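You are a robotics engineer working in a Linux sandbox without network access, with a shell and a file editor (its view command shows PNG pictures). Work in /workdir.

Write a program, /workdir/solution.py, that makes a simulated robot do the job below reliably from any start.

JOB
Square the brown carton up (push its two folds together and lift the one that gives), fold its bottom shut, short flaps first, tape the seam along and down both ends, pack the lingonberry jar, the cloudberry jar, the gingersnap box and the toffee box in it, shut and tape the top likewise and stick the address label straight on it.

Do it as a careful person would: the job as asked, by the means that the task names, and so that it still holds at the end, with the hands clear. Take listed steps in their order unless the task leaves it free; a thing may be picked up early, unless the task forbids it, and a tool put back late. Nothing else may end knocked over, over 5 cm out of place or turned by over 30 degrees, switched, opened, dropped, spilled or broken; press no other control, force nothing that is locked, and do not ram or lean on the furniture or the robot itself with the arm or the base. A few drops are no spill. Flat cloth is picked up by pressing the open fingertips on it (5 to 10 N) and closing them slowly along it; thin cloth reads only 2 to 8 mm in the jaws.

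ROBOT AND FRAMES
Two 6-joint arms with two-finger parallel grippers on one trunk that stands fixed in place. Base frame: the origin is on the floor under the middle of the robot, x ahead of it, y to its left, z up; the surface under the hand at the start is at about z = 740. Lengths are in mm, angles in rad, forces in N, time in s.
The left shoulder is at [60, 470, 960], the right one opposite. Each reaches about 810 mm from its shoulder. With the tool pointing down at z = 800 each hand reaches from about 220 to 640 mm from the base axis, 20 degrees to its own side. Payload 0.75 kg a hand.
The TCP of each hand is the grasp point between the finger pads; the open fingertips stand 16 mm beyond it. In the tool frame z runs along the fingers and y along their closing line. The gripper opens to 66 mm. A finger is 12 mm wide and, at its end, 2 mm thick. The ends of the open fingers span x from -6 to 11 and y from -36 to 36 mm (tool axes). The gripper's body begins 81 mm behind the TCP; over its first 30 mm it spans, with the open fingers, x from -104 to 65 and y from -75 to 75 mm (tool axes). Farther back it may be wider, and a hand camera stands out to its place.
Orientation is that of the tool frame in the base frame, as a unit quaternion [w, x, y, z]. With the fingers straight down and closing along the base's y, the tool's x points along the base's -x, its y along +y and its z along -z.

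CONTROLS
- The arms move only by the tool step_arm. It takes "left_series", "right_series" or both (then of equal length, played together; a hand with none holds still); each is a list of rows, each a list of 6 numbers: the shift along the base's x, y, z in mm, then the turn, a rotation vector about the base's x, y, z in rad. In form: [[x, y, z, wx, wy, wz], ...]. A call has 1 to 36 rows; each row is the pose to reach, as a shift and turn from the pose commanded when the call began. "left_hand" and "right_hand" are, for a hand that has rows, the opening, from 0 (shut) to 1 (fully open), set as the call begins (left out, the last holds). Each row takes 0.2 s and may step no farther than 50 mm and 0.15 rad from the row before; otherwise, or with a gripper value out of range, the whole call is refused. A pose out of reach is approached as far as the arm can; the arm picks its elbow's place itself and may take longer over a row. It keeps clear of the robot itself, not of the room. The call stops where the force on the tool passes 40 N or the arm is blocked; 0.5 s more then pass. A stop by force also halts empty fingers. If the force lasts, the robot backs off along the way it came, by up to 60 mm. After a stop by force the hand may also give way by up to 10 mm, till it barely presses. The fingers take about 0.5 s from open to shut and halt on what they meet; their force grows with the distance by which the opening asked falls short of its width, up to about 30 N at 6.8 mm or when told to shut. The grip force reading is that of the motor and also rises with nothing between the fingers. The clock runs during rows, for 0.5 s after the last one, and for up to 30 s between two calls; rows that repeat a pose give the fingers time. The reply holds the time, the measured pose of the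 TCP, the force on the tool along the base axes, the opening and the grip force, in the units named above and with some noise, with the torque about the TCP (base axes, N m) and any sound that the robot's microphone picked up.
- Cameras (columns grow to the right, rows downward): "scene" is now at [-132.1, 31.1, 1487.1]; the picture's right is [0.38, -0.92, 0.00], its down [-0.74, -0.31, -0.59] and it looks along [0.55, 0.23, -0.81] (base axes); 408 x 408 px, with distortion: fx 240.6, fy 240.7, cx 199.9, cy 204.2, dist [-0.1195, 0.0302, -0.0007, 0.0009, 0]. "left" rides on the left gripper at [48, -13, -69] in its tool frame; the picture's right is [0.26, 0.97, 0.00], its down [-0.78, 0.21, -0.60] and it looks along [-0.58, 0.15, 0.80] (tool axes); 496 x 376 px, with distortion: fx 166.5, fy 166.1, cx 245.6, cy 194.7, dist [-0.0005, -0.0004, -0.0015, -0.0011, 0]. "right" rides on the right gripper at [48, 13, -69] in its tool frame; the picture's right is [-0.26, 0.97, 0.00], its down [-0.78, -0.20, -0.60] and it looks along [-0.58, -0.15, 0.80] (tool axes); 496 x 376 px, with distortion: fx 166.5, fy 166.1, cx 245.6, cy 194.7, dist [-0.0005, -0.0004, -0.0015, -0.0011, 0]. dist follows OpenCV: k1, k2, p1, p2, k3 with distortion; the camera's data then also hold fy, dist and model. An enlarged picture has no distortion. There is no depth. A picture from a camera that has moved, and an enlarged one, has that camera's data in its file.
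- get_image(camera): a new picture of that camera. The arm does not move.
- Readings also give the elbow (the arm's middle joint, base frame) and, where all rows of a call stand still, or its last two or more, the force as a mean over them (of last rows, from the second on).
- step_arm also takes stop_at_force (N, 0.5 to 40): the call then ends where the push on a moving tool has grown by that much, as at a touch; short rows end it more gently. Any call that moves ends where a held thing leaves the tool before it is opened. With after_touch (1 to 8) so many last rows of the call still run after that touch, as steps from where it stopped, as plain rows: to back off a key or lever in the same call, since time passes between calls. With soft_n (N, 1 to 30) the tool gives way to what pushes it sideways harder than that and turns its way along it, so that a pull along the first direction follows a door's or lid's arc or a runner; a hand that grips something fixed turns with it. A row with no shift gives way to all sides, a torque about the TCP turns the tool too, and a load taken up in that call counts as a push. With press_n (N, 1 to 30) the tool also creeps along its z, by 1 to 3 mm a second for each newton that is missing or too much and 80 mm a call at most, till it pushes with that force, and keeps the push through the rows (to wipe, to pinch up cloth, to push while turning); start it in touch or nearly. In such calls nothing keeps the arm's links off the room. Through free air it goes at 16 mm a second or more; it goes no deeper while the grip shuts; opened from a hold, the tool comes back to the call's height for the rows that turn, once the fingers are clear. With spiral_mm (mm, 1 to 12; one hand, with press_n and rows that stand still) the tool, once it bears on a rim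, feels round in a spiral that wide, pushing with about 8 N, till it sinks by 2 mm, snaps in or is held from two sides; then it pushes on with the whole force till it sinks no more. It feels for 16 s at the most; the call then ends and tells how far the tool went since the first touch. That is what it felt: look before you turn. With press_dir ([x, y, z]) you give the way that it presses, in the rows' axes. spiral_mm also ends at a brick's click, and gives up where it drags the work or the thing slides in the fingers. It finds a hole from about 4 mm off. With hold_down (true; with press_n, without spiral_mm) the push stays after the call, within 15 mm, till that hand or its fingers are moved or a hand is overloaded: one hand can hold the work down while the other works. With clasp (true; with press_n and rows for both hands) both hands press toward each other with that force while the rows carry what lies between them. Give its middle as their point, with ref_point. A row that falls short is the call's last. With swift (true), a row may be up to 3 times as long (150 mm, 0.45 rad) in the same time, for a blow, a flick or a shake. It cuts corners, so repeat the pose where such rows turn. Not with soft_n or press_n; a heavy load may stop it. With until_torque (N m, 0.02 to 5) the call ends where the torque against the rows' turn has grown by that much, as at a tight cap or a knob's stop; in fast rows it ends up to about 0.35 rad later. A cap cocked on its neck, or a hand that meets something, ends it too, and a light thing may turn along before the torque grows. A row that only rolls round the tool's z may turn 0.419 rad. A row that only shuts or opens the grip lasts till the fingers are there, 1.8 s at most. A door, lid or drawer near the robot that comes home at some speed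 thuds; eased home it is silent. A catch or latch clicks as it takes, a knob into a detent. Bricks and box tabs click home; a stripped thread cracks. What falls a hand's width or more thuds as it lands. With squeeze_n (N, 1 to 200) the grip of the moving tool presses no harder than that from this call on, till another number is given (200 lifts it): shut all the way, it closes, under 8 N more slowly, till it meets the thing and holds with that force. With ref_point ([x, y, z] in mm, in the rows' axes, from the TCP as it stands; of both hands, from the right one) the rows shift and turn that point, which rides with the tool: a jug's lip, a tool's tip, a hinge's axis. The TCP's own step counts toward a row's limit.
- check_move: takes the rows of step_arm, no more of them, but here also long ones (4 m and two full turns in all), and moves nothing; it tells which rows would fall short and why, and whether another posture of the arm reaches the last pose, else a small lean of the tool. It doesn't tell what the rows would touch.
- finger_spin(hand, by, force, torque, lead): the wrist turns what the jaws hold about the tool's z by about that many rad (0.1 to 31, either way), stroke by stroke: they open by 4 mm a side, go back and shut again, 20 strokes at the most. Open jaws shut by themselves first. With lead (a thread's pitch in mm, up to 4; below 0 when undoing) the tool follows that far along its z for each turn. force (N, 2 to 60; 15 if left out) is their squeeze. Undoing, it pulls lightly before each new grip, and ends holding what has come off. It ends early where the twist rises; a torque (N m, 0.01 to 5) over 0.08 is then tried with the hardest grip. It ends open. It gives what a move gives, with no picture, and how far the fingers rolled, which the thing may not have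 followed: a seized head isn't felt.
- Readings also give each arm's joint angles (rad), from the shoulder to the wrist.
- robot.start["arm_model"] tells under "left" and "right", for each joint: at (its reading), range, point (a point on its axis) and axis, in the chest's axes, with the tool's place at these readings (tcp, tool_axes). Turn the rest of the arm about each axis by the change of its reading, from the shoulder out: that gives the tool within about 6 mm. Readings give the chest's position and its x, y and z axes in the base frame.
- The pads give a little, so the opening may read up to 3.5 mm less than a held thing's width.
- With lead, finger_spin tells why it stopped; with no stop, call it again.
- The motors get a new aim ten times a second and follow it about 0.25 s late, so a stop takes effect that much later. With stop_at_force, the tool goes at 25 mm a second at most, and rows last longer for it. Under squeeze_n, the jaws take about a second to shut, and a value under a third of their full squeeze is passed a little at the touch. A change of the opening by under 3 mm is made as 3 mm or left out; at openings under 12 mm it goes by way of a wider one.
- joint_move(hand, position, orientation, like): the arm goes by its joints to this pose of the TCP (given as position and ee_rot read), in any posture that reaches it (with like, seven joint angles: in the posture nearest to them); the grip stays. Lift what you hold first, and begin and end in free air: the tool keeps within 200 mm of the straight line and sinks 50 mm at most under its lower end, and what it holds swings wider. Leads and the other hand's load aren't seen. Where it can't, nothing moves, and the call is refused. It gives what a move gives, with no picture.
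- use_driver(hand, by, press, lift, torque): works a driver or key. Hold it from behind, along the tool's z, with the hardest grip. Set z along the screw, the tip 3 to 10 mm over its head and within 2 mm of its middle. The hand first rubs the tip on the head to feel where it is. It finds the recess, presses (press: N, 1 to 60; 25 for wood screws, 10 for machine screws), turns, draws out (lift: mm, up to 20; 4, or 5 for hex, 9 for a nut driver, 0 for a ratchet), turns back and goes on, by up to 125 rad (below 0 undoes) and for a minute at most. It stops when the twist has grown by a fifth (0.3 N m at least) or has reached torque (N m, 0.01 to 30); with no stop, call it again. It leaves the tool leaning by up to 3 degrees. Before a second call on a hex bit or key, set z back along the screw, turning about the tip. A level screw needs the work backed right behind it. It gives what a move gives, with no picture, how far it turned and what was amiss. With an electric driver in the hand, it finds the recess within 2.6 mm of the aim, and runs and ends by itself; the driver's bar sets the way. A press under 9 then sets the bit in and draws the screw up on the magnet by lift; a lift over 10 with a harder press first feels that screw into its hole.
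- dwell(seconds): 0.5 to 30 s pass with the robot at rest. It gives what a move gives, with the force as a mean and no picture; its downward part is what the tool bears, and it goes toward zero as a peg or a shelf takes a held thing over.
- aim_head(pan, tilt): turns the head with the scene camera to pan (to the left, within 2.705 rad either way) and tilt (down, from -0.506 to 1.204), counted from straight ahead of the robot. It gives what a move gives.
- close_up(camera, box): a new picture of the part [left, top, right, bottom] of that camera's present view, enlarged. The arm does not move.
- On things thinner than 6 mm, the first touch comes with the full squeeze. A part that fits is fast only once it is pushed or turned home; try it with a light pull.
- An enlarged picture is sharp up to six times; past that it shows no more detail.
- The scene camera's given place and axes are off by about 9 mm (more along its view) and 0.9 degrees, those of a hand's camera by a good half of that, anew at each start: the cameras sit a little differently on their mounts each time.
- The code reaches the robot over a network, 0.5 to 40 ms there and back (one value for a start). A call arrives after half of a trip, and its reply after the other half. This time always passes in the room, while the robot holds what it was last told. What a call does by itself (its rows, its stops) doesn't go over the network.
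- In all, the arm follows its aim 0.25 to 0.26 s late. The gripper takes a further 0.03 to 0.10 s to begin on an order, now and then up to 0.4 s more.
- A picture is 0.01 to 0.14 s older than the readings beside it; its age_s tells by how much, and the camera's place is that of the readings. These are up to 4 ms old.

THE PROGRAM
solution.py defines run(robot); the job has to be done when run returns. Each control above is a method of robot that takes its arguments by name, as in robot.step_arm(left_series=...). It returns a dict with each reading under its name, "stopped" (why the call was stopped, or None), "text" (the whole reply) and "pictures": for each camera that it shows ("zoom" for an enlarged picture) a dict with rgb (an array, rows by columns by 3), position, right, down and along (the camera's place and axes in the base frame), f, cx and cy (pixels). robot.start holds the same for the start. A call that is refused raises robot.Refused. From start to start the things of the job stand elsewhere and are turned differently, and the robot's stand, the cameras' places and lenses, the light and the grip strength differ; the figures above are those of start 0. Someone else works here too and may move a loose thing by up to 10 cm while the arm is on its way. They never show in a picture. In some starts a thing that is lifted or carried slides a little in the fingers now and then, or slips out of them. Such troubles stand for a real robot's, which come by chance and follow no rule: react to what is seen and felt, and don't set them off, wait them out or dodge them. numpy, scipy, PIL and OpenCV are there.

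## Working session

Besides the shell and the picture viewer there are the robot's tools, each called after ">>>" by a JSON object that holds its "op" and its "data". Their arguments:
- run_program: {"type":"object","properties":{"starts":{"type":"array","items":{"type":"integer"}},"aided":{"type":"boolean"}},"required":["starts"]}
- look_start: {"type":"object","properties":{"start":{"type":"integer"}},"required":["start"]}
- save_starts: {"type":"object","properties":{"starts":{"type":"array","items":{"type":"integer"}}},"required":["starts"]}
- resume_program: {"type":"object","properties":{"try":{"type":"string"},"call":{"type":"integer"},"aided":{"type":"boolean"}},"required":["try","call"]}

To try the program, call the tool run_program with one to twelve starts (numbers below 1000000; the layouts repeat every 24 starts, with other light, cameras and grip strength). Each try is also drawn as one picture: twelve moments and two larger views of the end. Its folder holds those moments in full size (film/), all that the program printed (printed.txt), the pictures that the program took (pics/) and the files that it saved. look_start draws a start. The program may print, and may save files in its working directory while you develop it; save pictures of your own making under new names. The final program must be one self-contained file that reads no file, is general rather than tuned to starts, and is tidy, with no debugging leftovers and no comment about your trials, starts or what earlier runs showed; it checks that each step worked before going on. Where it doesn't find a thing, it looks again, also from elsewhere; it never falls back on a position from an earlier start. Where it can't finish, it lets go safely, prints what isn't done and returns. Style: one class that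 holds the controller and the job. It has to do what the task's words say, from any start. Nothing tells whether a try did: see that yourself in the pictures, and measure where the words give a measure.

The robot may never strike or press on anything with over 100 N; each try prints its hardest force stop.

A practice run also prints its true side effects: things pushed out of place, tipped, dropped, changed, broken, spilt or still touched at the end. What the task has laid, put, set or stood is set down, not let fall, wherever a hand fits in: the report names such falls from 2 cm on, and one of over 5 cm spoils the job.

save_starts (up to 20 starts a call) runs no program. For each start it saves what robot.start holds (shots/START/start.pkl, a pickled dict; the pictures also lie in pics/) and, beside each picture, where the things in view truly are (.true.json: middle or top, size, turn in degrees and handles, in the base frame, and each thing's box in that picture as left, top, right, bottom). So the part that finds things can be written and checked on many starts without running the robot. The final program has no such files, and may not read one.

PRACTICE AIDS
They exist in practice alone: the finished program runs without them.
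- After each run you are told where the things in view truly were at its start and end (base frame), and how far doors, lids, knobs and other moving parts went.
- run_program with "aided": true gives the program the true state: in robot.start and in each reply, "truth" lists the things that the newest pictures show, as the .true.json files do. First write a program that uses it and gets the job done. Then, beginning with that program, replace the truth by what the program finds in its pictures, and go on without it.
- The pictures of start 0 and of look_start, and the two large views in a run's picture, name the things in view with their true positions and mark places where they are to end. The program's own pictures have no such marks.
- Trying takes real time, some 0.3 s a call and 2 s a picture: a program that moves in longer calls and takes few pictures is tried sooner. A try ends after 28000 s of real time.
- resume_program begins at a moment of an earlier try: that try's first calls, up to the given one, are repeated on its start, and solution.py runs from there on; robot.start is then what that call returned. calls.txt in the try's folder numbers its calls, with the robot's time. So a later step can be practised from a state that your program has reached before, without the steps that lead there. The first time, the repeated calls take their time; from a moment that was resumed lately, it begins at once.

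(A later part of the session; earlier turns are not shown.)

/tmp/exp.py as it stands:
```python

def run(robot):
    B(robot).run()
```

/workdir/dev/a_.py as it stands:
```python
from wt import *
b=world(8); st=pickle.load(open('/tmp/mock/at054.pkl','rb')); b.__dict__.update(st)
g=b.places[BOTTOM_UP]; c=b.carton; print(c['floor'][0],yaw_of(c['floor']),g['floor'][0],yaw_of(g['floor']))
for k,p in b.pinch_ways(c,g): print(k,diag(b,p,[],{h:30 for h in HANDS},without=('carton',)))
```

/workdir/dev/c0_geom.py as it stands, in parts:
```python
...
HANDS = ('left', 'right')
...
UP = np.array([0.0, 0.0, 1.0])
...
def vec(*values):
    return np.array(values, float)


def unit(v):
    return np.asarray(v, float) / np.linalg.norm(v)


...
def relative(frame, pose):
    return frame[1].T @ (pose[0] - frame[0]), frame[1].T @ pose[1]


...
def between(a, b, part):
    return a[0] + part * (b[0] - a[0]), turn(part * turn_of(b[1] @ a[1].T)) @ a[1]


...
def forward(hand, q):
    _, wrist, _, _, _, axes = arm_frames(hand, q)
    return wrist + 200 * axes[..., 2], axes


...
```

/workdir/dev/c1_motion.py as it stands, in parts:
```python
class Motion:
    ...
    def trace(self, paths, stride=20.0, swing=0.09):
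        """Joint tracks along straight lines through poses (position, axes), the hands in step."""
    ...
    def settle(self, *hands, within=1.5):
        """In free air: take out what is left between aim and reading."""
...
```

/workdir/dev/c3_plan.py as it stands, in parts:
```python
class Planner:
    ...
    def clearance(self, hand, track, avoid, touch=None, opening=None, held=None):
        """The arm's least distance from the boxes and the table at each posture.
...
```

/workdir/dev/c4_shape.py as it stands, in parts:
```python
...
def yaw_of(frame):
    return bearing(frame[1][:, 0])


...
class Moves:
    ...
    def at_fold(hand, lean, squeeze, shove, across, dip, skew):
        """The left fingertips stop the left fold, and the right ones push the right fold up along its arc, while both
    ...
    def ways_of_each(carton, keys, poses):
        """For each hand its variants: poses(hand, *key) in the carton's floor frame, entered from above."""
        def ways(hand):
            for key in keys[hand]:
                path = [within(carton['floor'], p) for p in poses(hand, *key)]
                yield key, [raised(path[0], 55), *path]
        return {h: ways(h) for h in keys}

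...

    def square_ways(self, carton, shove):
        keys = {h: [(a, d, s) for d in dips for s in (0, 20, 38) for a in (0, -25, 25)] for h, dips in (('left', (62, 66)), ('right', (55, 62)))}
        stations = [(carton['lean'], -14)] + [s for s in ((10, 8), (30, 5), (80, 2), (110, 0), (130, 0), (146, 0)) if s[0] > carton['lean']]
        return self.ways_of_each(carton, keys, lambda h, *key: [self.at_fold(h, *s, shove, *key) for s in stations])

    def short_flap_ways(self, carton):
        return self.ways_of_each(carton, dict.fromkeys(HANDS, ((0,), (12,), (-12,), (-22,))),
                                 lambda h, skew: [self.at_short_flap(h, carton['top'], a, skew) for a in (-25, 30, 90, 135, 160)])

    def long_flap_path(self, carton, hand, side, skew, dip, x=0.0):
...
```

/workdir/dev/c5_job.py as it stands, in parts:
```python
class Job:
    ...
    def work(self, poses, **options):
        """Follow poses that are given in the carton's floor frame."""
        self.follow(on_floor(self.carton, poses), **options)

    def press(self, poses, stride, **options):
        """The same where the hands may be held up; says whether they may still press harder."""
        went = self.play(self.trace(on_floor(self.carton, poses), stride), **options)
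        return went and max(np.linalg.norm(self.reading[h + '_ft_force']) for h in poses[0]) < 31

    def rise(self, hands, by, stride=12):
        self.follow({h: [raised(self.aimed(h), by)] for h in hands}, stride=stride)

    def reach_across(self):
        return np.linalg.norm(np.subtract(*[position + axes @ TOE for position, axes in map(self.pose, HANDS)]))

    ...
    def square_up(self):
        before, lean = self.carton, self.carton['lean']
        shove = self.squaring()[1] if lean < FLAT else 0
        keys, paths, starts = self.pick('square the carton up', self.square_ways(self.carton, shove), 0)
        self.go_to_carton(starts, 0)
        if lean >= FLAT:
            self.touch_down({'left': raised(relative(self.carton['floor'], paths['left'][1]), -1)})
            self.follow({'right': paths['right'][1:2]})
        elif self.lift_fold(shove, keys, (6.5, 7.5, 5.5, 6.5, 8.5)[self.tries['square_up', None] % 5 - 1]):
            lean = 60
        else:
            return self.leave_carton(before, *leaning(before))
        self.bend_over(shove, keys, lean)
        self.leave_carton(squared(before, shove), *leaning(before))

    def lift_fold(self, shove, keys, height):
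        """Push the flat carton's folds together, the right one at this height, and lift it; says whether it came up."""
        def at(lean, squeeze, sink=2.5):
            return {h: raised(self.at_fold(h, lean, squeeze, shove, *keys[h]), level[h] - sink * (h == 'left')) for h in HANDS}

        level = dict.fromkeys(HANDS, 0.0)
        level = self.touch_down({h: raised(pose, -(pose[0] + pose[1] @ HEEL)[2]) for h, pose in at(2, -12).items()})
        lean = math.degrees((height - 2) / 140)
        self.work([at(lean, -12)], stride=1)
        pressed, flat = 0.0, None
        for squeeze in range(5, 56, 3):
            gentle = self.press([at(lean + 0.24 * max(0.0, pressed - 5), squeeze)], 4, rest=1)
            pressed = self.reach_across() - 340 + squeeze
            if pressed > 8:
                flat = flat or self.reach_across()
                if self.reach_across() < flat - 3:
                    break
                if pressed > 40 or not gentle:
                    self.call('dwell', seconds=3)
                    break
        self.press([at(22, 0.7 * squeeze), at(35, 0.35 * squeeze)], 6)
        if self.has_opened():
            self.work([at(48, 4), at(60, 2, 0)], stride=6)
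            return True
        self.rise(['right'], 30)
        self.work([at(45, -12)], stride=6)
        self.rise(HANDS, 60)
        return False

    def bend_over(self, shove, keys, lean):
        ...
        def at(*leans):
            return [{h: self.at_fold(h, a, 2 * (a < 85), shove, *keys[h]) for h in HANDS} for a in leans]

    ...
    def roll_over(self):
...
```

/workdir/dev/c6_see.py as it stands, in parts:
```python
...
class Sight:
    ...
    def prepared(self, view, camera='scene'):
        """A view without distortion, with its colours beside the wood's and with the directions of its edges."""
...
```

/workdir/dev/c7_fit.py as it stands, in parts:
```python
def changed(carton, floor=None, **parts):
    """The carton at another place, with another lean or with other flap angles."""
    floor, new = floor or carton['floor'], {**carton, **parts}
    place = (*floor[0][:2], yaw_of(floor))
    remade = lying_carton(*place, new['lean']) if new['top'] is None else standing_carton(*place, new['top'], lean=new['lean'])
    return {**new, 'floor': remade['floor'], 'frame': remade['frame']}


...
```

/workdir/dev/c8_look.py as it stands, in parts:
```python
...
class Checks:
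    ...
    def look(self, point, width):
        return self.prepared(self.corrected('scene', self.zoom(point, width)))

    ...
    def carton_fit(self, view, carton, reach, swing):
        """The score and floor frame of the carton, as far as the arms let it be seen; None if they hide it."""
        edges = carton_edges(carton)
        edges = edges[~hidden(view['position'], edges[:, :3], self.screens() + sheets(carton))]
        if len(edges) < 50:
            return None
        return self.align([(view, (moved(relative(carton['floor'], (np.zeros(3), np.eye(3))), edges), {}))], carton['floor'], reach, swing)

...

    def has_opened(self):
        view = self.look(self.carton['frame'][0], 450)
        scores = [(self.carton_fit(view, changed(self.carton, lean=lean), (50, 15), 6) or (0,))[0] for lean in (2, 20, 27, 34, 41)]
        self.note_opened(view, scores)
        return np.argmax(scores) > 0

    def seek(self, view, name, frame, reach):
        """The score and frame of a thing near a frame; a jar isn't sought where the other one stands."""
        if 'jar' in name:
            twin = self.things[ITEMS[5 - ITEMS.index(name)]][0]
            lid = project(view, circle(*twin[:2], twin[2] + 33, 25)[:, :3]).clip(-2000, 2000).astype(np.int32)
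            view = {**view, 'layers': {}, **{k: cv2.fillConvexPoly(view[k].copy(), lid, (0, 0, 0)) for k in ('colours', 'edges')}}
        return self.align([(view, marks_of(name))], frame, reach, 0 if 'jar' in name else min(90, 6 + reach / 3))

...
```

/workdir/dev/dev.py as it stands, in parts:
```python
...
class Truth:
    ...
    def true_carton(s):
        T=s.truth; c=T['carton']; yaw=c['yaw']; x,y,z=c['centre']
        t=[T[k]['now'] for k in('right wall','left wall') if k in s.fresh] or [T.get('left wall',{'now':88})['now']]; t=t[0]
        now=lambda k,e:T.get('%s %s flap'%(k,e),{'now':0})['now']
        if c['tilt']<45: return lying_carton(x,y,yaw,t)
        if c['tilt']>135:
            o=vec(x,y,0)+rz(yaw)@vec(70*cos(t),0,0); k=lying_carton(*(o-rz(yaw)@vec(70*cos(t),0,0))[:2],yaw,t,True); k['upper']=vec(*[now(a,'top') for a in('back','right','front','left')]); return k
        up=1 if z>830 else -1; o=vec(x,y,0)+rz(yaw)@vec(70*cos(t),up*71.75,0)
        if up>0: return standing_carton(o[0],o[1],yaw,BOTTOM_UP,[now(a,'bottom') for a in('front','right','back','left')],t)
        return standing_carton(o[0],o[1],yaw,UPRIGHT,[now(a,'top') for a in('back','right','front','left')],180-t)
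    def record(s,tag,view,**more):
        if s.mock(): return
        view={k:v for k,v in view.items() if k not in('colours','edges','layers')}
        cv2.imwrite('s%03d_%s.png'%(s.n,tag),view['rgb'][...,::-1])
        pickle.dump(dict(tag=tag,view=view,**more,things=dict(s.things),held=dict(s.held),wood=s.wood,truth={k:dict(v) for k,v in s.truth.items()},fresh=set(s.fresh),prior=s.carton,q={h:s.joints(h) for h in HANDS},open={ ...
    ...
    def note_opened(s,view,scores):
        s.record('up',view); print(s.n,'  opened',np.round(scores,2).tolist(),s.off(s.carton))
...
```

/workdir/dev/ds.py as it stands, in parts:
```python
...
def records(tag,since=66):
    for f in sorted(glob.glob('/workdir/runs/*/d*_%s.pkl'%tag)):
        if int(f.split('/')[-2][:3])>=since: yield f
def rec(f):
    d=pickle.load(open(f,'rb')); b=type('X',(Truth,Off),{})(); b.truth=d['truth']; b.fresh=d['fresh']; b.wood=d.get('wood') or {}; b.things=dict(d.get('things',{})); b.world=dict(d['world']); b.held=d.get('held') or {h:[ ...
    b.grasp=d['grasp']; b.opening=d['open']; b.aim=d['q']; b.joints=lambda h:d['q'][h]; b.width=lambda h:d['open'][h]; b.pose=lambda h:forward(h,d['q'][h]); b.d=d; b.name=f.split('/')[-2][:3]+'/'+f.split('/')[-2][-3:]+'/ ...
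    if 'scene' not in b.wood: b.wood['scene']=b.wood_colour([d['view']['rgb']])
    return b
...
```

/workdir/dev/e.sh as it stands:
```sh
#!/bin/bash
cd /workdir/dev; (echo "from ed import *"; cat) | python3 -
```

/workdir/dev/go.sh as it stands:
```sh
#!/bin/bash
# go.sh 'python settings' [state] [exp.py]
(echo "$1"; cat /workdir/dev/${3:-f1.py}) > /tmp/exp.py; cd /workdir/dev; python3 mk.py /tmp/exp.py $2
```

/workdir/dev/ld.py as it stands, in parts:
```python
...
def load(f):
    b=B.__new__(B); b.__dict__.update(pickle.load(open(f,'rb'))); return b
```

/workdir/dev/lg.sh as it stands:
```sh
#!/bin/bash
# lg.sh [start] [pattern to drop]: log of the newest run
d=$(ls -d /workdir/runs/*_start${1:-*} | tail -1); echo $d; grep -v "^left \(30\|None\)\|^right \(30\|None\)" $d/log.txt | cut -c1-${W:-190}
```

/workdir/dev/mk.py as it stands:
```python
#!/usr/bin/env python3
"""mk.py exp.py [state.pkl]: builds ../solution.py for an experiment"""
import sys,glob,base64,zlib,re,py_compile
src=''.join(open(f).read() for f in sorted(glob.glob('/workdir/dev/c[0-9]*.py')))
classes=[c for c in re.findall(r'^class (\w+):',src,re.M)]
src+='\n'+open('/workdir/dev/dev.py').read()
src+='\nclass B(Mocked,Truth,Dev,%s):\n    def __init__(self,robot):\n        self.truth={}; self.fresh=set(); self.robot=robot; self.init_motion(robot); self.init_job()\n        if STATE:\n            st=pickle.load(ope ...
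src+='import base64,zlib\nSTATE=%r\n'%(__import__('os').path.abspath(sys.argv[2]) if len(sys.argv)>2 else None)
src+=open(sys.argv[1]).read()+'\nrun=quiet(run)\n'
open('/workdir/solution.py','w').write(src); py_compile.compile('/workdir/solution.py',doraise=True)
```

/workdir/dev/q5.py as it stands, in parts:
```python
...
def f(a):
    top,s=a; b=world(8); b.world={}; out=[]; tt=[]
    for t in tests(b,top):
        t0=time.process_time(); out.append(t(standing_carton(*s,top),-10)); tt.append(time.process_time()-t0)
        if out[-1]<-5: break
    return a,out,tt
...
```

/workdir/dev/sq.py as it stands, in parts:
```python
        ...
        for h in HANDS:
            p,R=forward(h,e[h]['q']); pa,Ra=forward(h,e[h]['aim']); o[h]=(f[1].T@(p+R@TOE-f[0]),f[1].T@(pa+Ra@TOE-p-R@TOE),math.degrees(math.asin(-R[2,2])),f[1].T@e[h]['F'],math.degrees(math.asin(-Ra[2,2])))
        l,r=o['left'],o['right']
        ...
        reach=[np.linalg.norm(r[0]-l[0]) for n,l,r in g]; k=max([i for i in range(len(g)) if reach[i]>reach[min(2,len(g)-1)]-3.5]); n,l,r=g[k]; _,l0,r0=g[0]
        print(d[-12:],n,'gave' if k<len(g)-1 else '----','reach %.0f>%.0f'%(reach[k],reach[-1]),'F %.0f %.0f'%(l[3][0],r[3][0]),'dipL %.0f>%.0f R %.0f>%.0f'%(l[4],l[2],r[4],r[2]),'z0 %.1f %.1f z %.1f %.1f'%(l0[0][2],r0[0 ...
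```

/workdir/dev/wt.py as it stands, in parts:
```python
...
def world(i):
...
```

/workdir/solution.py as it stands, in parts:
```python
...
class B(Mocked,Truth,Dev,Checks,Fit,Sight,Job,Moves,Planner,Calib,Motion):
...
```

```bash
cd /workdir/dev; sed -i 's/math.asin(-R\[2,2\])/math.asin(np.clip(-R[2,2],-1,1))/; s/math.asin(-Ra\[2,2\])/math.asin(np.clip(-Ra[2,2],-1,1))/' sq.py; python3 sq.py '0[78]*' | tail -50
```

```text
077_start132 84 ---- reach 340>340 F -20 27 dipL 62>62 R 62>64 z0 5.7 4.6 z 5.8 23.2 y 3 7
077_start133 71 gave reach 333>307 F -20 5 dipL 66>66 R 62>62 z0 12.1 8.8 z 11.4 8.7 y -24 25
077_start133 87 ---- reach 337>337 F -19 -3 dipL 66>66 R 62>63 z0 12.1 12.3 z 12.1 12.3 y -24 26
077_start134 86 ---- reach 338>338 F -15 22 dipL 62>62 R 62>64 z0 5.3 5.7 z 5.0 25.0 y 1 30
077_start135 65 ---- reach 342>342 F -21 30 dipL 62>63 R 62>63 z0 3.8 6.8 z 3.6 18.0 y 9 -18
077_start136 84 gave reach 326>304 F -14 3 dipL 66>68 R 55>55 z0 9.9 7.1 z 10.0 7.3 y -23 2
077_start136 101 ---- reach 333>333 F -15 -1 dipL 66>68 R 55>55 z0 11.2 7.8 z 11.2 7.8 y -24 -0
077_start136 143 gave reach 330>301 F -18 9 dipL 66>68 R 55>55 z0 8.0 7.7 z 8.0 8.2 y -23 3
077_start137 81 ---- reach 341>341 F -19 18 dipL 62>62 R 62>63 z0 5.3 7.5 z 5.7 21.8 y -20 28
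078_start132 83 ---- reach 340>340 F -17 26 dipL 62>63 R 62>63 z0 5.5 4.2 z 5.3 20.5 y 28 6
078_start133 83 ---- reach 339>339 F -24 26 dipL 66>66 R 62>64 z0 4.7 7.5 z 3.6 32.3 y -21 31
078_start134 82 ---- reach 338>338 F -15 24 dipL 62>62 R 62>64 z0 5.5 7.0 z 4.8 27.7 y -1 31
078_start135 73 ---- reach 338>338 F -15 5 dipL 62>62 R 62>63 z0 4.3 8.8 z 3.4 13.1 y -25 28
078_start135 77 ---- reach 336>336 F -13 -0 dipL 62>62 R 62>62 z0 3.4 10.7 z 3.4 10.7 y -25 25
078_start135 122 ---- reach 341>341 F -15 27 dipL 62>62 R 62>64 z0 3.8 7.4 z 4.1 31.9 y -27 32
078_start136 93 ---- reach 338>338 F -20 32 dipL 66>67 R 55>57 z0 1.7 6.1 z 2.0 20.5 y 22 9
078_start137 85 ---- reach 342>342 F -17 25 dipL 62>62 R 62>63 z0 4.9 7.0 z 4.6 34.9 y -23 33
081_start127 73 ---- reach 347>347 F -30 16 dipL 66>67 R 62>63 z0 8.2 4.9 z 8.2 4.9 y -19 -20
081_start132 81 ---- reach 340>340 F -19 31 dipL 62>62 R 55>58 z0 4.9 4.6 z 5.7 5.2 y 8 -26
081_start134 83 ---- reach 338>338 F -18 25 dipL 62>62 R 62>64 z0 5.0 4.3 z 5.7 24.9 y 5 31
081_start135 64 ---- reach 342>342 F -22 33 dipL 62>63 R 62>64 z0 4.1 7.1 z 4.2 18.2 y 5 -17
081_start136 93 ---- reach 338>338 F -18 31 dipL 66>67 R 55>57 z0 1.4 6.7 z 2.1 19.9 y 24 9
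081_start137 105 ---- reach 341>341 F -21 31 dipL 62>63 R 62>65 z0 4.9 6.7 z 4.3 23.5 y 27 6
082_start127 84 ---- reach 345>345 F -22 31 dipL 62>63 R 55>56 z0 7.9 4.7 z 8.4 23.1 y -6 36
082_start132 86 ---- reach 339>339 F -18 27 dipL 62>63 R 62>64 z0 5.6 5.0 z 4.4 22.0 y 7 15
082_start134 85 ---- reach 339>339 F -14 21 dipL 66>66 R 62>64 z0 4.5 4.8 z 4.4 25.4 y -22 34
082_start135 78 ---- reach 342>342 F -18 13 dipL 66>66 R 62>63 z0 3.3 7.5 z 4.0 17.6 y -23 29
082_start135 82 ---- reach 343>343 F -14 -2 dipL 66>66 R 62>62 z0 3.6 8.8 z 3.6 8.8 y -23 26
082_start135 126 ---- reach 340>340 F -14 20 dipL 66>66 R 62>64 z0 3.7 7.4 z 3.5 30.2 y -25 33
082_start137 85 ---- reach 343>343 F -21 27 dipL 62>63 R 62>63 z0 5.1 5.7 z 5.7 31.7 y -20 31
087_start101 80 ---- reach 344>344 F -22 26 dipL 62>63 R 62>63 z0 3.9 6.1 z 3.8 22.7 y -0 -18
087_start101 134 ---- reach 343>343 F -22 26 dipL 62>62 R 62>63 z0 3.5 5.9 z 4.2 23.0 y -4 -19
087_start101 172 ---- reach 344>344 F -23 29 dipL 62>62 R 62>63 z0 3.9 5.3 z 3.1 23.6 y -3 -20
087_start104 94 ---- reach 342>342 F -19 31 dipL 62>62 R 62>63 z0 4.8 7.2 z 4.5 24.0 y -12 -15
087_start110 82 ---- reach 338>338 F -17 20 dipL 66>66 R 62>64 z0 4.1 3.8 z 4.0 23.8 y -23 33
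/087_start98 78 ---- reach 342>342 F -14 19 dipL 62>62 R 62>64 z0 4.7 7.2 z 4.1 28.0 y -23 32
```

```bash
cd /workdir/dev; cat > t3.py <<'EOF'
from ds import *
for fn in records('up',70):
    b=rec(fn); b.carton=b.d['prior']; v=b.prepared(b.d['view']); T=b.truth
    sc=[(b.carton_fit(v,changed(b.carton,lean=l),(50,15),8) or (0,))[0] for l in (2,20,27,34,41,50)]
    print(b.name,np.round(sc,2).tolist(),'tilt',T['carton']['tilt'],'lean',T.get('left wall',{}).get('now'),'reach %.0f'%b.reach_across())
EOF
python3 t3.py
```

```text
077/132/089 [0.26, 0.24, 0.35, 0.4, 0.51, 0.33] tilt 0 lean 37.7 reach 323
077/133/086 [0.55, 0.27, 0.21, 0.19, 0.17, 0.18] tilt 0 lean 2.0 reach 312
077/134/089 [0.25, 0.27, 0.3, 0.53, 0.45, 0.31] tilt 1 lean 34.9 reach 325
077/135/070 [0.27, 0.25, 0.37, 0.57, 0.39, 0.28] tilt 0 lean 35.2 reach 328
077/136/100 [0.54, 0.31, 0.29, 0.18, 0.2, 0.24] tilt 0 lean 2.0 reach 305
077/136/158 [0.58, 0.29, 0.25, 0.22, 0.19, 0.19] tilt 0 lean 2.0 reach 305
077/137/084 [0.28, 0.3, 0.32, 0.48, 0.41, 0.3] tilt 1 lean 33.8 reach 329
078/132/088 [0.24, 0.27, 0.36, 0.58, 0.42, 0.3] tilt 1 lean 35.9 reach 325
078/133/088 [0.28, 0.23, 0.29, 0.5, 0.53, 0.3] tilt 0 lean 37.1 reach 325
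078/134/085 [0.24, 0.26, 0.32, 0.56, 0.45, 0.29] tilt 1 lean 35.8 reach 325
078/135/076 [0.54, 0.32, 0.23, 0.19, 0.17, 0.16] tilt 0 lean 2.0 reach 324
078/135/127 [0.23, 0.32, 0.31, 0.58, 0.44, 0.28] tilt 0 lean 35.7 reach 327
078/136/098 [0.26, 0.31, 0.34, 0.63, 0.42, 0.26] tilt 1 lean 35.3 reach 325
078/137/090 [0.28, 0.27, 0.29, 0.48, 0.48, 0.27] tilt 0 lean 36.4 reach 329
081/127/078 [0.29, 0.26, 0.34, 0.55, 0.39, 0.29] tilt 0 lean 34.7 reach 331
081/132/086 [0.26, 0.26, 0.29, 0.63, 0.34, 0.3] tilt 1 lean 34.1 reach 327
081/134/088 [0.24, 0.24, 0.3, 0.48, 0.45, 0.29] tilt 1 lean 36.6 reach 324
081/135/069 [0.27, 0.24, 0.34, 0.56, 0.42, 0.28] tilt 1 lean 36.0 reach 326
081/136/098 [0.25, 0.29, 0.33, 0.6, 0.38, 0.24] tilt 1 lean 35.5 reach 325
081/137/110 [0.2, 0.29, 0.3, 0.51, 0.41, 0.32] tilt 0 lean 36.0 reach 326
082/127/089 [0.29, 0.28, 0.31, 0.56, 0.42, 0.26] tilt 1 lean 35.8 reach 329
082/132/091 [0.27, 0.22, 0.25, 0.54, 0.44, 0.25] tilt 1 lean 35.3 reach 325
082/134/090 [0.26, 0.22, 0.29, 0.53, 0.38, 0.26] tilt 0 lean 35.4 reach 325
082/135/081 [0.22, 0.32, 0.29, 0.26, 0.23, 0.23] tilt 10 lean 10.6 reach 340
082/135/131 [0.29, 0.26, 0.29, 0.55, 0.46, 0.29] tilt 0 lean 36.7 reach 325
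082/137/090 [0.27, 0.32, 0.32, 0.53, 0.45, 0.28] tilt 1 lean 36.2 reach 326
087/101/083 [0.3, 0.36, 0.29, 0.27, 0.26, 0.25] tilt 13 lean 2.0 reach 342
087/101/137 [0.29, 0.33, 0.27, 0.23, 0.24, 0.24] tilt 13 lean 2.0 reach 343
087/101/175 [0.31, 0.31, 0.27, 0.23, 0.27, 0.25] tilt 14 lean 2.0 reach 343
087/104/097 [0.34, 0.28, 0.36, 0.53, 0.39, 0.28] tilt 1 lean 35.9 reach 328
087/110/085 [0.27, 0.24, 0.29, 0.63, 0.37, 0.28] tilt 0 lean 35.0 reach 325
087/t98/080 [0.27, 0.24, 0.29, 0.47, 0.51, 0.31] tilt 0 lean 34.5 reach 330
```

```bash
cd /workdir/dev; ./e.sh <<'EOF'
between('c8_look.py',"    def has_opened(self):","    def seek(",'''    def has_opened(self):
        view = self.look(self.carton['frame'][0], 450)
        scores = [(self.carton_fit(view, changed(self.carton, lean=lean), (50, 15), 10) or (0,))[0] for lean in (30, 35, 40)]
        self.note_opened(view, scores)
        return max(scores) > 0.41

''')
between('c4_shape.py',"    def square_ways(self","    def short_flap_ways",'''    def square_ways(self, carton, shove):
        def ways(across):
            keys = {h: [(across, d, s) for s in (0, 20, 38) for d in dips] for h, dips in (('left', (66, 62)), ('right', (55, 62)))}
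            return self.ways_of_each(carton, keys, lambda h, *key: [self.at_fold(h, *s, shove, *key) for s in stations])

        stations = [(carton['lean'], -14)] + [s for s in ((10, 8), (30, 5), (80, 2), (110, 0), (130, 0), (146, 0)) if s[0] > carton['lean']]
        return tuple(map(ways, (0, -25, 25)))

''')
sub('c5_job.py',"(6.5, 7.5, 5.5, 6.5, 8.5)[self.tries['square_up', None] % 5 - 1]","(7.8, 6.5, 9.0)[self.tries['square_up', None] % 3 - 1]")
sub('c5_job.py',"""        self.work([at(lean, -12)], stride=1)
""","""        self.work([at(lean, -12)], stride=1)
        self.settle('right', within=0.7)
""")
sub('c5_job.py',"""        self.rise(['right'], 30)
        self.work([at(45, -12)], stride=6)
        self.rise(HANDS, 60)
        return False
""","""        if self.reach_across() > 334:
            self.press([at(22, 0.4 * squeeze), at(4, 0.4 * squeeze), at(4, -14)], 6)
        else:
            self.rise(['right'], 30)
            self.work([at(45, -12)], stride=6)
        self.rise(HANDS, 60)
        return False
""")
EOF
cat > /tmp/a.py <<'EOF'
from wt import *
for s,n,lay in ((101,186,5),(104,258,8)):
    b=world(lay); st=pickle.load(open(f'/workdir/runs/087_start{s}/at{n}.pkl','rb')); b.__dict__.update(st)
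    c=b.carton; print(c['floor'][0],yaw_of(c['floor']),c['lean'])
    T=[e for e in pickle.load(open(f'/workdir/runs/087_start{s}/trace.pkl','rb')) if n<=e['n']<=n+2]
    for e in T:
        q=e['right']['q']; p,R=forward('right',q); print(e['n'],e['name'],relative(c['floor'],(p,R))[0],(c['floor'][1].T@R)[:,2].round(2),'lag',forward('right',e['right']['aim'])[0]-p,'clear',b.clearance('right',[e['right']['aim']],b.world['carton'],opening=30))
EOF
cp /tmp/a.py a_.py; python3 a_.py
```

```text
[ 437.6 -258.9  740. ] -84.96496719898157 83.45996349574581
187 step_arm [108.2 102.5  69.8] [-0.1  0.1 -1. ] lag [ -5.6  -0.4 -11. ] clear [-1.7]
[ 450.2 -165.   740. ] -70.1295201161022 92.88540825395124
259 step_arm [100.5 -99.6  65.5] [ 0.1  0.1 -1. ] lag [-3.6 -0.3 -6.1] clear [-1.7]
```

```bash
cd /workdir/dev; cat > ro.py <<'EOF'
import sys,glob,pickle
from c0_geom import *
np.set_printoptions(precision=0, suppress=True, linewidth=170)
d=sorted(glob.glob('/workdir/runs/*_start%s*'%sys.argv[1]))[-1]
for e in pickle.load(open(d+'/trace.pkl','rb')):
    if int(sys.argv[2])<=e['n']<=int(sys.argv[3]) and e['name']=='step_arm':
        P={h:forward(h,e[h]['q']) for h in HANDS}; A={h:forward(h,e[h]['aim']) for h in HANDS}; t={h:P[h][0]+P[h][1]@vec(5,0,16) for h in HANDS}; a={h:A[h][0]+A[h][1]@vec(5,0,16) for h in HANDS}
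        x=unit(a['right']-a['left']); R=np.column_stack([x,np.cross(UP,x),UP])
        print(e['n'],t['left'],t['right'],'%.0f'%np.linalg.norm(t['left']-t['right']),'lag',*[R.T@(a[h]-t[h]) for h in HANDS],'F',*[R.T@e[h]['F'] for h in HANDS])
EOF
python3 ro.py 101 354 372;python3 ro.py 98 320 336; python3 ro.py 110 232 250
```

```text
355 [267. -41. 913.] [ 422. -241.  915.] 253 lag [-2. -1. -1.] [1. 1. 2.] F [ 4. -1.  4.] [1. 1. 2.]
357 [266. -41. 873.] [ 424. -241.  878.] 255 lag [-1. -0. -0.] [ 0. -0. -1.] F [ 3. -2.  4.] [-5. -8.  6.]
358 [278. -58. 873.] [ 411. -225.  877.] 214 lag [ 0.  0. -1.] [-1.  0. -0.] F [-12.   5.   4.] [ 6.  8. -8.]
359 [276. -61. 875.] [ 408. -228.  879.] 212 lag [-1.  4. -2.] [-2.  4. -2.] F [-25.   7.   4.] [17.  5. -8.]
360 [277. -62. 892.] [ 408. -229.  894.] 212 lag [-3.  4. -4.] [-3.  5. -2.] F [-18.   2.  -8.] [ 20.   8. -10.]
361 [286. -59. 917.] [ 411. -229.  910.] 212 lag [-3.  5. -7.] [-2.  6. -2.] F [-1. -7. -5.] [19.  6. -9.]
362 [299. -54. 932.] [ 417. -229.  920.] 212 lag [-3.  2. -8.] [-3.  6. -3.] F [ 1. -5. -3.] [14. -2. -8.]
363 [313. -50. 943.] [ 424. -230.  924.] 212 lag [ -5.   1. -12.] [-4.  5. -4.] F [-0. -3. -4.] [16. -1. -9.]
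364 [325. -45. 937.] [ 426. -226.  924.] 208 lag [-4.  1. -7.] [ 0.  5. -6.] F [-11.  -0.   2.] [ 3. -0. -6.]
365 [337. -42. 929.] [ 424. -214.  916.] 193 lag [-5.  2. -9.] [14.  6. -8.] F [-11.  -3.   3.] [ -2. -10.   3.]
366 [340. -40. 926.] [ 435. -221.  909.] 205 lag [-5. -0. -6.] [ 2. -1. -1.] F [ 3. -0.  4.] [-4. -8.  3.]
367 [329. -16. 923.] [ 444. -242.  908.] 254 lag [-1. -1. -1.] [ 1. -0. -1.] F [14. -0. -4.] [-6. -9.  3.]
368 [330. -15. 972.] [ 445. -243.  957.] 256 lag [-1. -3.  1.] [-0. -0. -1.] F [-1.  1. -7.] [-1.  0. -7.]
369 [364.   4. 982.] [ 445. -243.  958.] 261 lag [-0. -0. -1.] [ 0. -1. -1.] F [ 0.  2. -6.] [-0. -0. -7.]
371 [ 295.  521. 1074.] [ 446. -243.  960.] 787 lag [ 1. -0. -0.] [ 0. -1. -4.] F [ 2. -2. -8.] [-0.  2. -5.]
372 [ 295.  521. 1075.] [ 632. -445. 1095.] 1024 lag [ 1. -0. -1.] [ 1. -1. -0.] F [ 1.  1. -6.] [ 4. 13. -1.]
320 [259. -68. 872.] [ 440. -249.  878.] 255 lag [0. 0. 1.] [ 2.  1. -1.] F [ 3. -3.  4.] [-7. -8.  6.]
321 [260. -69. 873.] [ 442. -249.  874.] 256 lag [-1. -0.  0.] [ 1. -0.  3.] F [-8.  8.  4.] [-5. -6.  5.]
322 [260. -69. 873.] [ 440. -249.  878.] 254 lag [-1.  0. -0.] [ 2.  1. -1.] F [-8.  9.  2.] [-1. -1. -7.]
323 [274. -83. 871.] [ 429. -236.  879.] 217 lag [1. 0. 2.] [-3.  0. -2.] F [-15.   9.   3.] [11.  9. -9.]
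324 [271. -88. 873.] [ 425. -240.  879.] 216 lag [-0.  6.  0.] [-4.  5. -2.] F [-22.   4.   4.] [21.  7. -8.]
325 [271. -89. 889.] [ 425. -241.  895.] 216 lag [-0.  6. -0.] [-3.  6. -2.] F [-21.   4.  -6.] [ 26.   9. -10.]
326 [287. -90. 918.] [ 434. -247.  908.] 216 lag [-1. 11. -6.] [-4.  9. -1.] F [-5. -9. -3.] [15. -2. -8.]
327 [309. -88. 935.] [ 447. -252.  919.] 215 lag [-2.  9. -7.] [-4.  9. -3.] F [-3. -7. -1.] [16. -0. -9.]
328 [332. -85. 946.] [ 459. -257.  922.] 215 lag [ -4.   6. -10.] [-6.  8. -2.] F [-18.   2.  -1.] [16. -2. -9.]
329 [361. -80. 943.] [ 471. -263.  918.] 215 lag [-6. -2. -8.] [-7.  8. -1.] F [-33.  -3.   5.] [18. -4. -7.]
330 [388. -77. 933.] [ 472. -247.  914.] 191 lag [-7. -6. -7.] [16.  7. -7.] F [-13.  -2.   3.] [ -5. -12.   2.]
331 [381. -77. 929.] [ 484. -255.  907.] 207 lag [-4. -1. -4.] [2. 0. 1.] F [ 1. -1.  3.] [-4. -7.  3.]
332 [370. -55. 928.] [ 493. -277.  905.] 255 lag [-1. -0. -0.] [1. 2. 1.] F [15.  2. -4.] [ -7. -12.   3.]
333 [370. -54. 979.] [ 493. -277.  956.] 256 lag [-0. -1. -1.] [ 1.  2. -1.] F [ 2. -0. -4.] [-2. -1. -7.]
334 [ 294.  520. 1073.] [ 494. -278.  958.] 831 lag [1. 1. 1.] [-1.  2. -2.] F [ 0. 10.  5.] [ 0.  1. -5.]
335 [ 293.  520. 1072.] [ 666. -480. 1129.] 1070 lag [1. 2. 2.] [-0.  2. -1.] F [3. 8. 3.] [ 5. 13. -1.]
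233 [257.  -6. 873.] [ 414. -207.  880.] 256 lag [ 1. -0. -1.] [ 1. -0. -3.] F [ 2. -0.  5.] [-4. -9.  6.]
234 [256. -10. 875.] [ 416. -208.  876.] 254 lag [-2.  4. -2.] [-0. -1.  1.] F [-8.  4.  3.] [-4. -8.  6.]
235 [259.  -5. 871.] [ 414. -209.  876.] 256 lag [ 1. -2.  2.] [0. 1. 1.] F [ 1. -1.  4.] [  6.   8. -10.]
236 [271. -26. 873.] [ 402. -192.  875.] 212 lag [-1.  1. -1.] [-1. -1.  2.] F [-9.  4.  3.] [  6.   8. -10.]
237 [272. -29. 875.] [ 400. -194.  875.] 209 lag [-4.  3. -2.] [-2.  3.  2.] F [-20.   4.   5.] [16.  9. -9.]
238 [273. -29. 896.] [ 399. -195.  889.] 209 lag [-5.  1. -8.] [-2.  4.  3.] F [-14.   1.  -8.] [17.  9. -8.]
239 [282. -28. 917.] [ 402. -200.  907.] 209 lag [-3.  2. -8.] [-1.  7.  1.] F [-1. -6. -5.] [13.  7. -9.]
240 [296. -27. 931.] [ 410. -203.  917.] 210 lag [-4. -1. -7.] [-2.  5. -0.] F [-8. -4. -6.] [10. -1. -9.]
241 [309. -29. 941.] [ 418. -207.  922.] 209 lag [ -6.   1. -11.] [-3.  4. -2.] F [-14.  -1.  -7.] [13. -0. -9.]
242 [321. -28. 937.] [ 425. -210.  920.] 210 lag [-5.  2. -8.] [-4.  3. -3.] F [-20.   0.   3.] [12. -2. -9.]
243 [336. -26. 928.] [ 431. -213.  913.] 210 lag [-4. -0. -8.] [-3.  3. -4.] F [-19.  -2.   4.] [  7. -10.   3.]
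244 [353. -27. 916.] [ 433. -206.  899.] 196 lag [ -7.  -2. -12.] [ 9.  2. -6.] F [-9. -4.  3.] [-4. -9.  5.]
245 [350. -25. 910.] [ 441. -212.  894.] 209 lag [-4. -1. -7.] [-1. -3. -1.] F [1. 1. 3.] [ -4. -10.   4.]
246 [340.  -1. 906.] [ 448. -232.  893.] 255 lag [-0. -1. -1.] [ 0. -1. -1.] F [11.  2. -6.] [ -4. -10.   3.]
247 [341.  -2. 958.] [ 449. -233.  941.] 255 lag [-2. -1. -3.] [-1. -2.  1.] F [-1.  0. -7.] [-1. -1. -8.]
248 [467.  84. 986.] [ 449. -232.  942.] 320 lag [-4. -2. -0.] [ 0. -2. -1.] F [ 1.  4. -4.] [-1.  1. -7.]
250 [ 297.  519. 1076.] [ 450. -233.  944.] 779 lag [-1. -1. -2.] [-0. -3. -2.] F [ 2.  3. -4.] [ 1.  2. -7.]
```

```bash
cd /workdir/dev; cat > x2.py <<'EOF'
def run(robot):
    b=B(robot); f=b.follow
    def spy(paths,*a,**k):
        f(paths,*a,**k)
        if b.push:
            b.record('roll',b.look(b.carton['frame'][0]+vec(40,0,30),430)); T=b.truth; c=T['carton']; print(b.n,c['centre'],c['yaw'],c['tilt'],'%.0f'%b.reach_across(),[(k[:9],t['now']) for k,t in T.items() if 'now' in t and k in b.fresh and ('top' in k or 'wall' in k)])
    b.follow=spy
    b.roll_over()
EOF
./go.sh '' ../runs/087_start98/at314.pkl x2.py; grep -n "^31[3-5]\b" ../runs/087_start98/calls.txt | cut -c1-100
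```

```text
313:313 612.5 s close_up
314:314 612.7 s close_up
315:315 622.0 s step_arm
```

>>> {"op": "resume_program", "data": {"try": "087_start98", "call": 314, "aided": true}}

```text
start 98: the program ran to its end; ended at 662 s after 31 calls; force stops 2, the hardest at 40 N; side effects: none; picture: runs/088_start98/film.png
truly, at the start (base frame, mm): brown carton middle [416.0, -94.0, 742.0], turned -120.0 degrees; lingonberry jar middle [385.0, 278.0, 781.0], turned -95.0 degrees; brown carton inside top [377.0, -72.0, 813.0], turned -120.0 degrees; cloudberry jar middle [376.0, 168.0, 781.0], turned -95.0 degrees; gingersnap box middle [298.0, 285.0, 768.0], turned -95.0 degrees; toffee box middle [290.0, 175.0, 765.0], turned -95.0 degrees; address label middle [508.0, 156.0, 815.0], turned -106.0 degrees; preserve board middle [339.0, 226.0, 744.0], turned -95.0 degrees; label feeder middle [533.0, 149.0, 777.0], turned -106.0 degrees; brown carton left bottom flap middle [360.0, -26.0, 748.0], turned to 0.0 degrees (shut 90.0, open 0.0); brown carton front bottom flap middle [341.0, -50.0, 742.0], turned to 0.0 degrees (shut 90.0, open 0.0); brown carton back bottom flap middle [270.0, -171.0, 751.0], turned to 0.0 degrees (shut 90.0, open 0.0); brown carton left wall middle [431.0, -68.0, 748.0], turned to 2.0 degrees (shut 90.0, open 0.0); brown carton back wall middle [345.0, -215.0, 751.0], turned to 178.0 degrees (shut 90.0, open 0.0); brown carton left top flap middle [502.0, -110.0, 748.0], turned to 0.0 degrees (shut 90.0, open 0.0); brown carton front top flap middle [490.0, -138.0, 742.0], turned to 0.0 degrees (shut 90.0, open 0.0)
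truly, at the end (base frame, mm): brown carton middle [517.0, -138.0, 885.0], turned -109.0 degrees; lingonberry jar middle [385.0, 278.0, 781.0], turned -95.0 degrees; brown carton inside top [559.0, -153.0, 814.0], turned -109.0 degrees; cloudberry jar middle [376.0, 168.0, 781.0], turned -95.0 degrees; gingersnap box middle [298.0, 285.0, 768.0], turned -95.0 degrees; toffee box middle [290.0, 175.0, 765.0], turned -95.0 degrees; address label middle [508.0, 156.0, 815.0], turned -106.0 degrees; blue tape gun middle [412.0, -445.0, 769.0], turned 7.0 degrees; brown carton right top flap middle [406.0, -206.0, 814.0], turned to 0.0 degrees (shut 90.0, open 0.0); brown carton right wall middle [484.0, -234.0, 813.0], turned to 90.3 degrees (shut 90.0, open 0.0)
truly, parts that move: brown carton left bottom flap turns from 90 (shut) to 0 (open) degrees: 0 at the start, 0 to 143.7 on the way, 90.7 at the end; brown carton front bottom flap turns from 90 (shut) to 0 (open) degrees: 0 at the start, -1.5 to 90.8 on the way, 90.4 at the end; brown carton back bottom flap turns from 90 (shut) to 0 (open) degrees: 0 at the start, -1.5 to 90.6 on the way, 90.4 at the end; brown carton left wall turns from 90 (shut) to 0 (open) degrees: 2 at the start, 2 to 135.1 on the way, 90.3 at the end; brown carton back wall turns from 90 (shut) to 0 (open) degrees: 178 at the start, 45 to 178 on the way, 89.7 at the end; brown carton left top flap turns from 90 (shut) to 0 (open) degrees: 0 at the start, 0 to 0 on the way, 0 at the end; brown carton front top flap turns from 90 (shut) to 0 (open) degrees: 0 at the start, -2.2 to 3 on the way, 0.3 at the end; brown carton back top flap turns from 90 (shut) to 0 (open) degrees: 0 at the start, -0.9 to 4.1 on the way, 1 at the end
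END
```

```bash
cd /workdir/dev; W=220 ./lg.sh 98; python3 mont.py L 4 380 's*_roll.png'
```

```text
/workdir/runs/088_start98
   pick turn the carton over 5 {'left': (30, 33), 'right': (90, 33)}
325 [311.7, -197.4, 877.0] -45.7 90 210 [('left wall', 90.3), ('back wall', 89.7), ('left top ', 0.0), ('front top', 0.3), ('right wal', 90.3)]
327 [322.7, -199.4, 908.0] -48.7 101 210 [('left wall', 90.3), ('back wall', 89.7), ('left top ', 0.0), ('front top', 0.3), ('right wal', 90.3)]
329 [338.7, -198.3, 930.0] -52.7 112 210 [('left wall', 90.3), ('back wall', 89.7), ('left top ', 0.0), ('front top', 0.3), ('back top ', 0.5), ('right wal', 90.3)]
331 [355.7, -198.2, 946.0] -55.7 124 209 [('left wall', 90.3), ('back wall', 89.7), ('left top ', 0.0), ('front top', 0.3), ('back top ', 0.5)]
333 [375.7, -198.1, 954.0] -58.7 135 210 [('left wall', 90.3), ('back wall', 89.7), ('left top ', 0.0), ('front top', 0.3), ('back top ', 0.5)]
335 [518.3, -133.2, 885.0] -108.7 180 185 [('left wall', 90.3), ('back wall', 89.7), ('left top ', 0.0), ('front top', 0.3), ('back top ', 1.0), ('right top', 0.0), ('right wal', 90.3)]
343 661s carton 450 0.14 [ 502. -215.] -63 lean 90 [ 0. -1. -0.  1.] | err [83. 11.] 46 tilt 180 lean 90 [1. 0. 0. 0.]
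345 661s carton 800 0.65 [ 519. -134.] -109 lean 90 [ 2.  4.  1. -2.] | err [0. 1.] -0 tilt 180 lean 90 [1. 0. 0. 0.]
END
(1520, 760) 6
```

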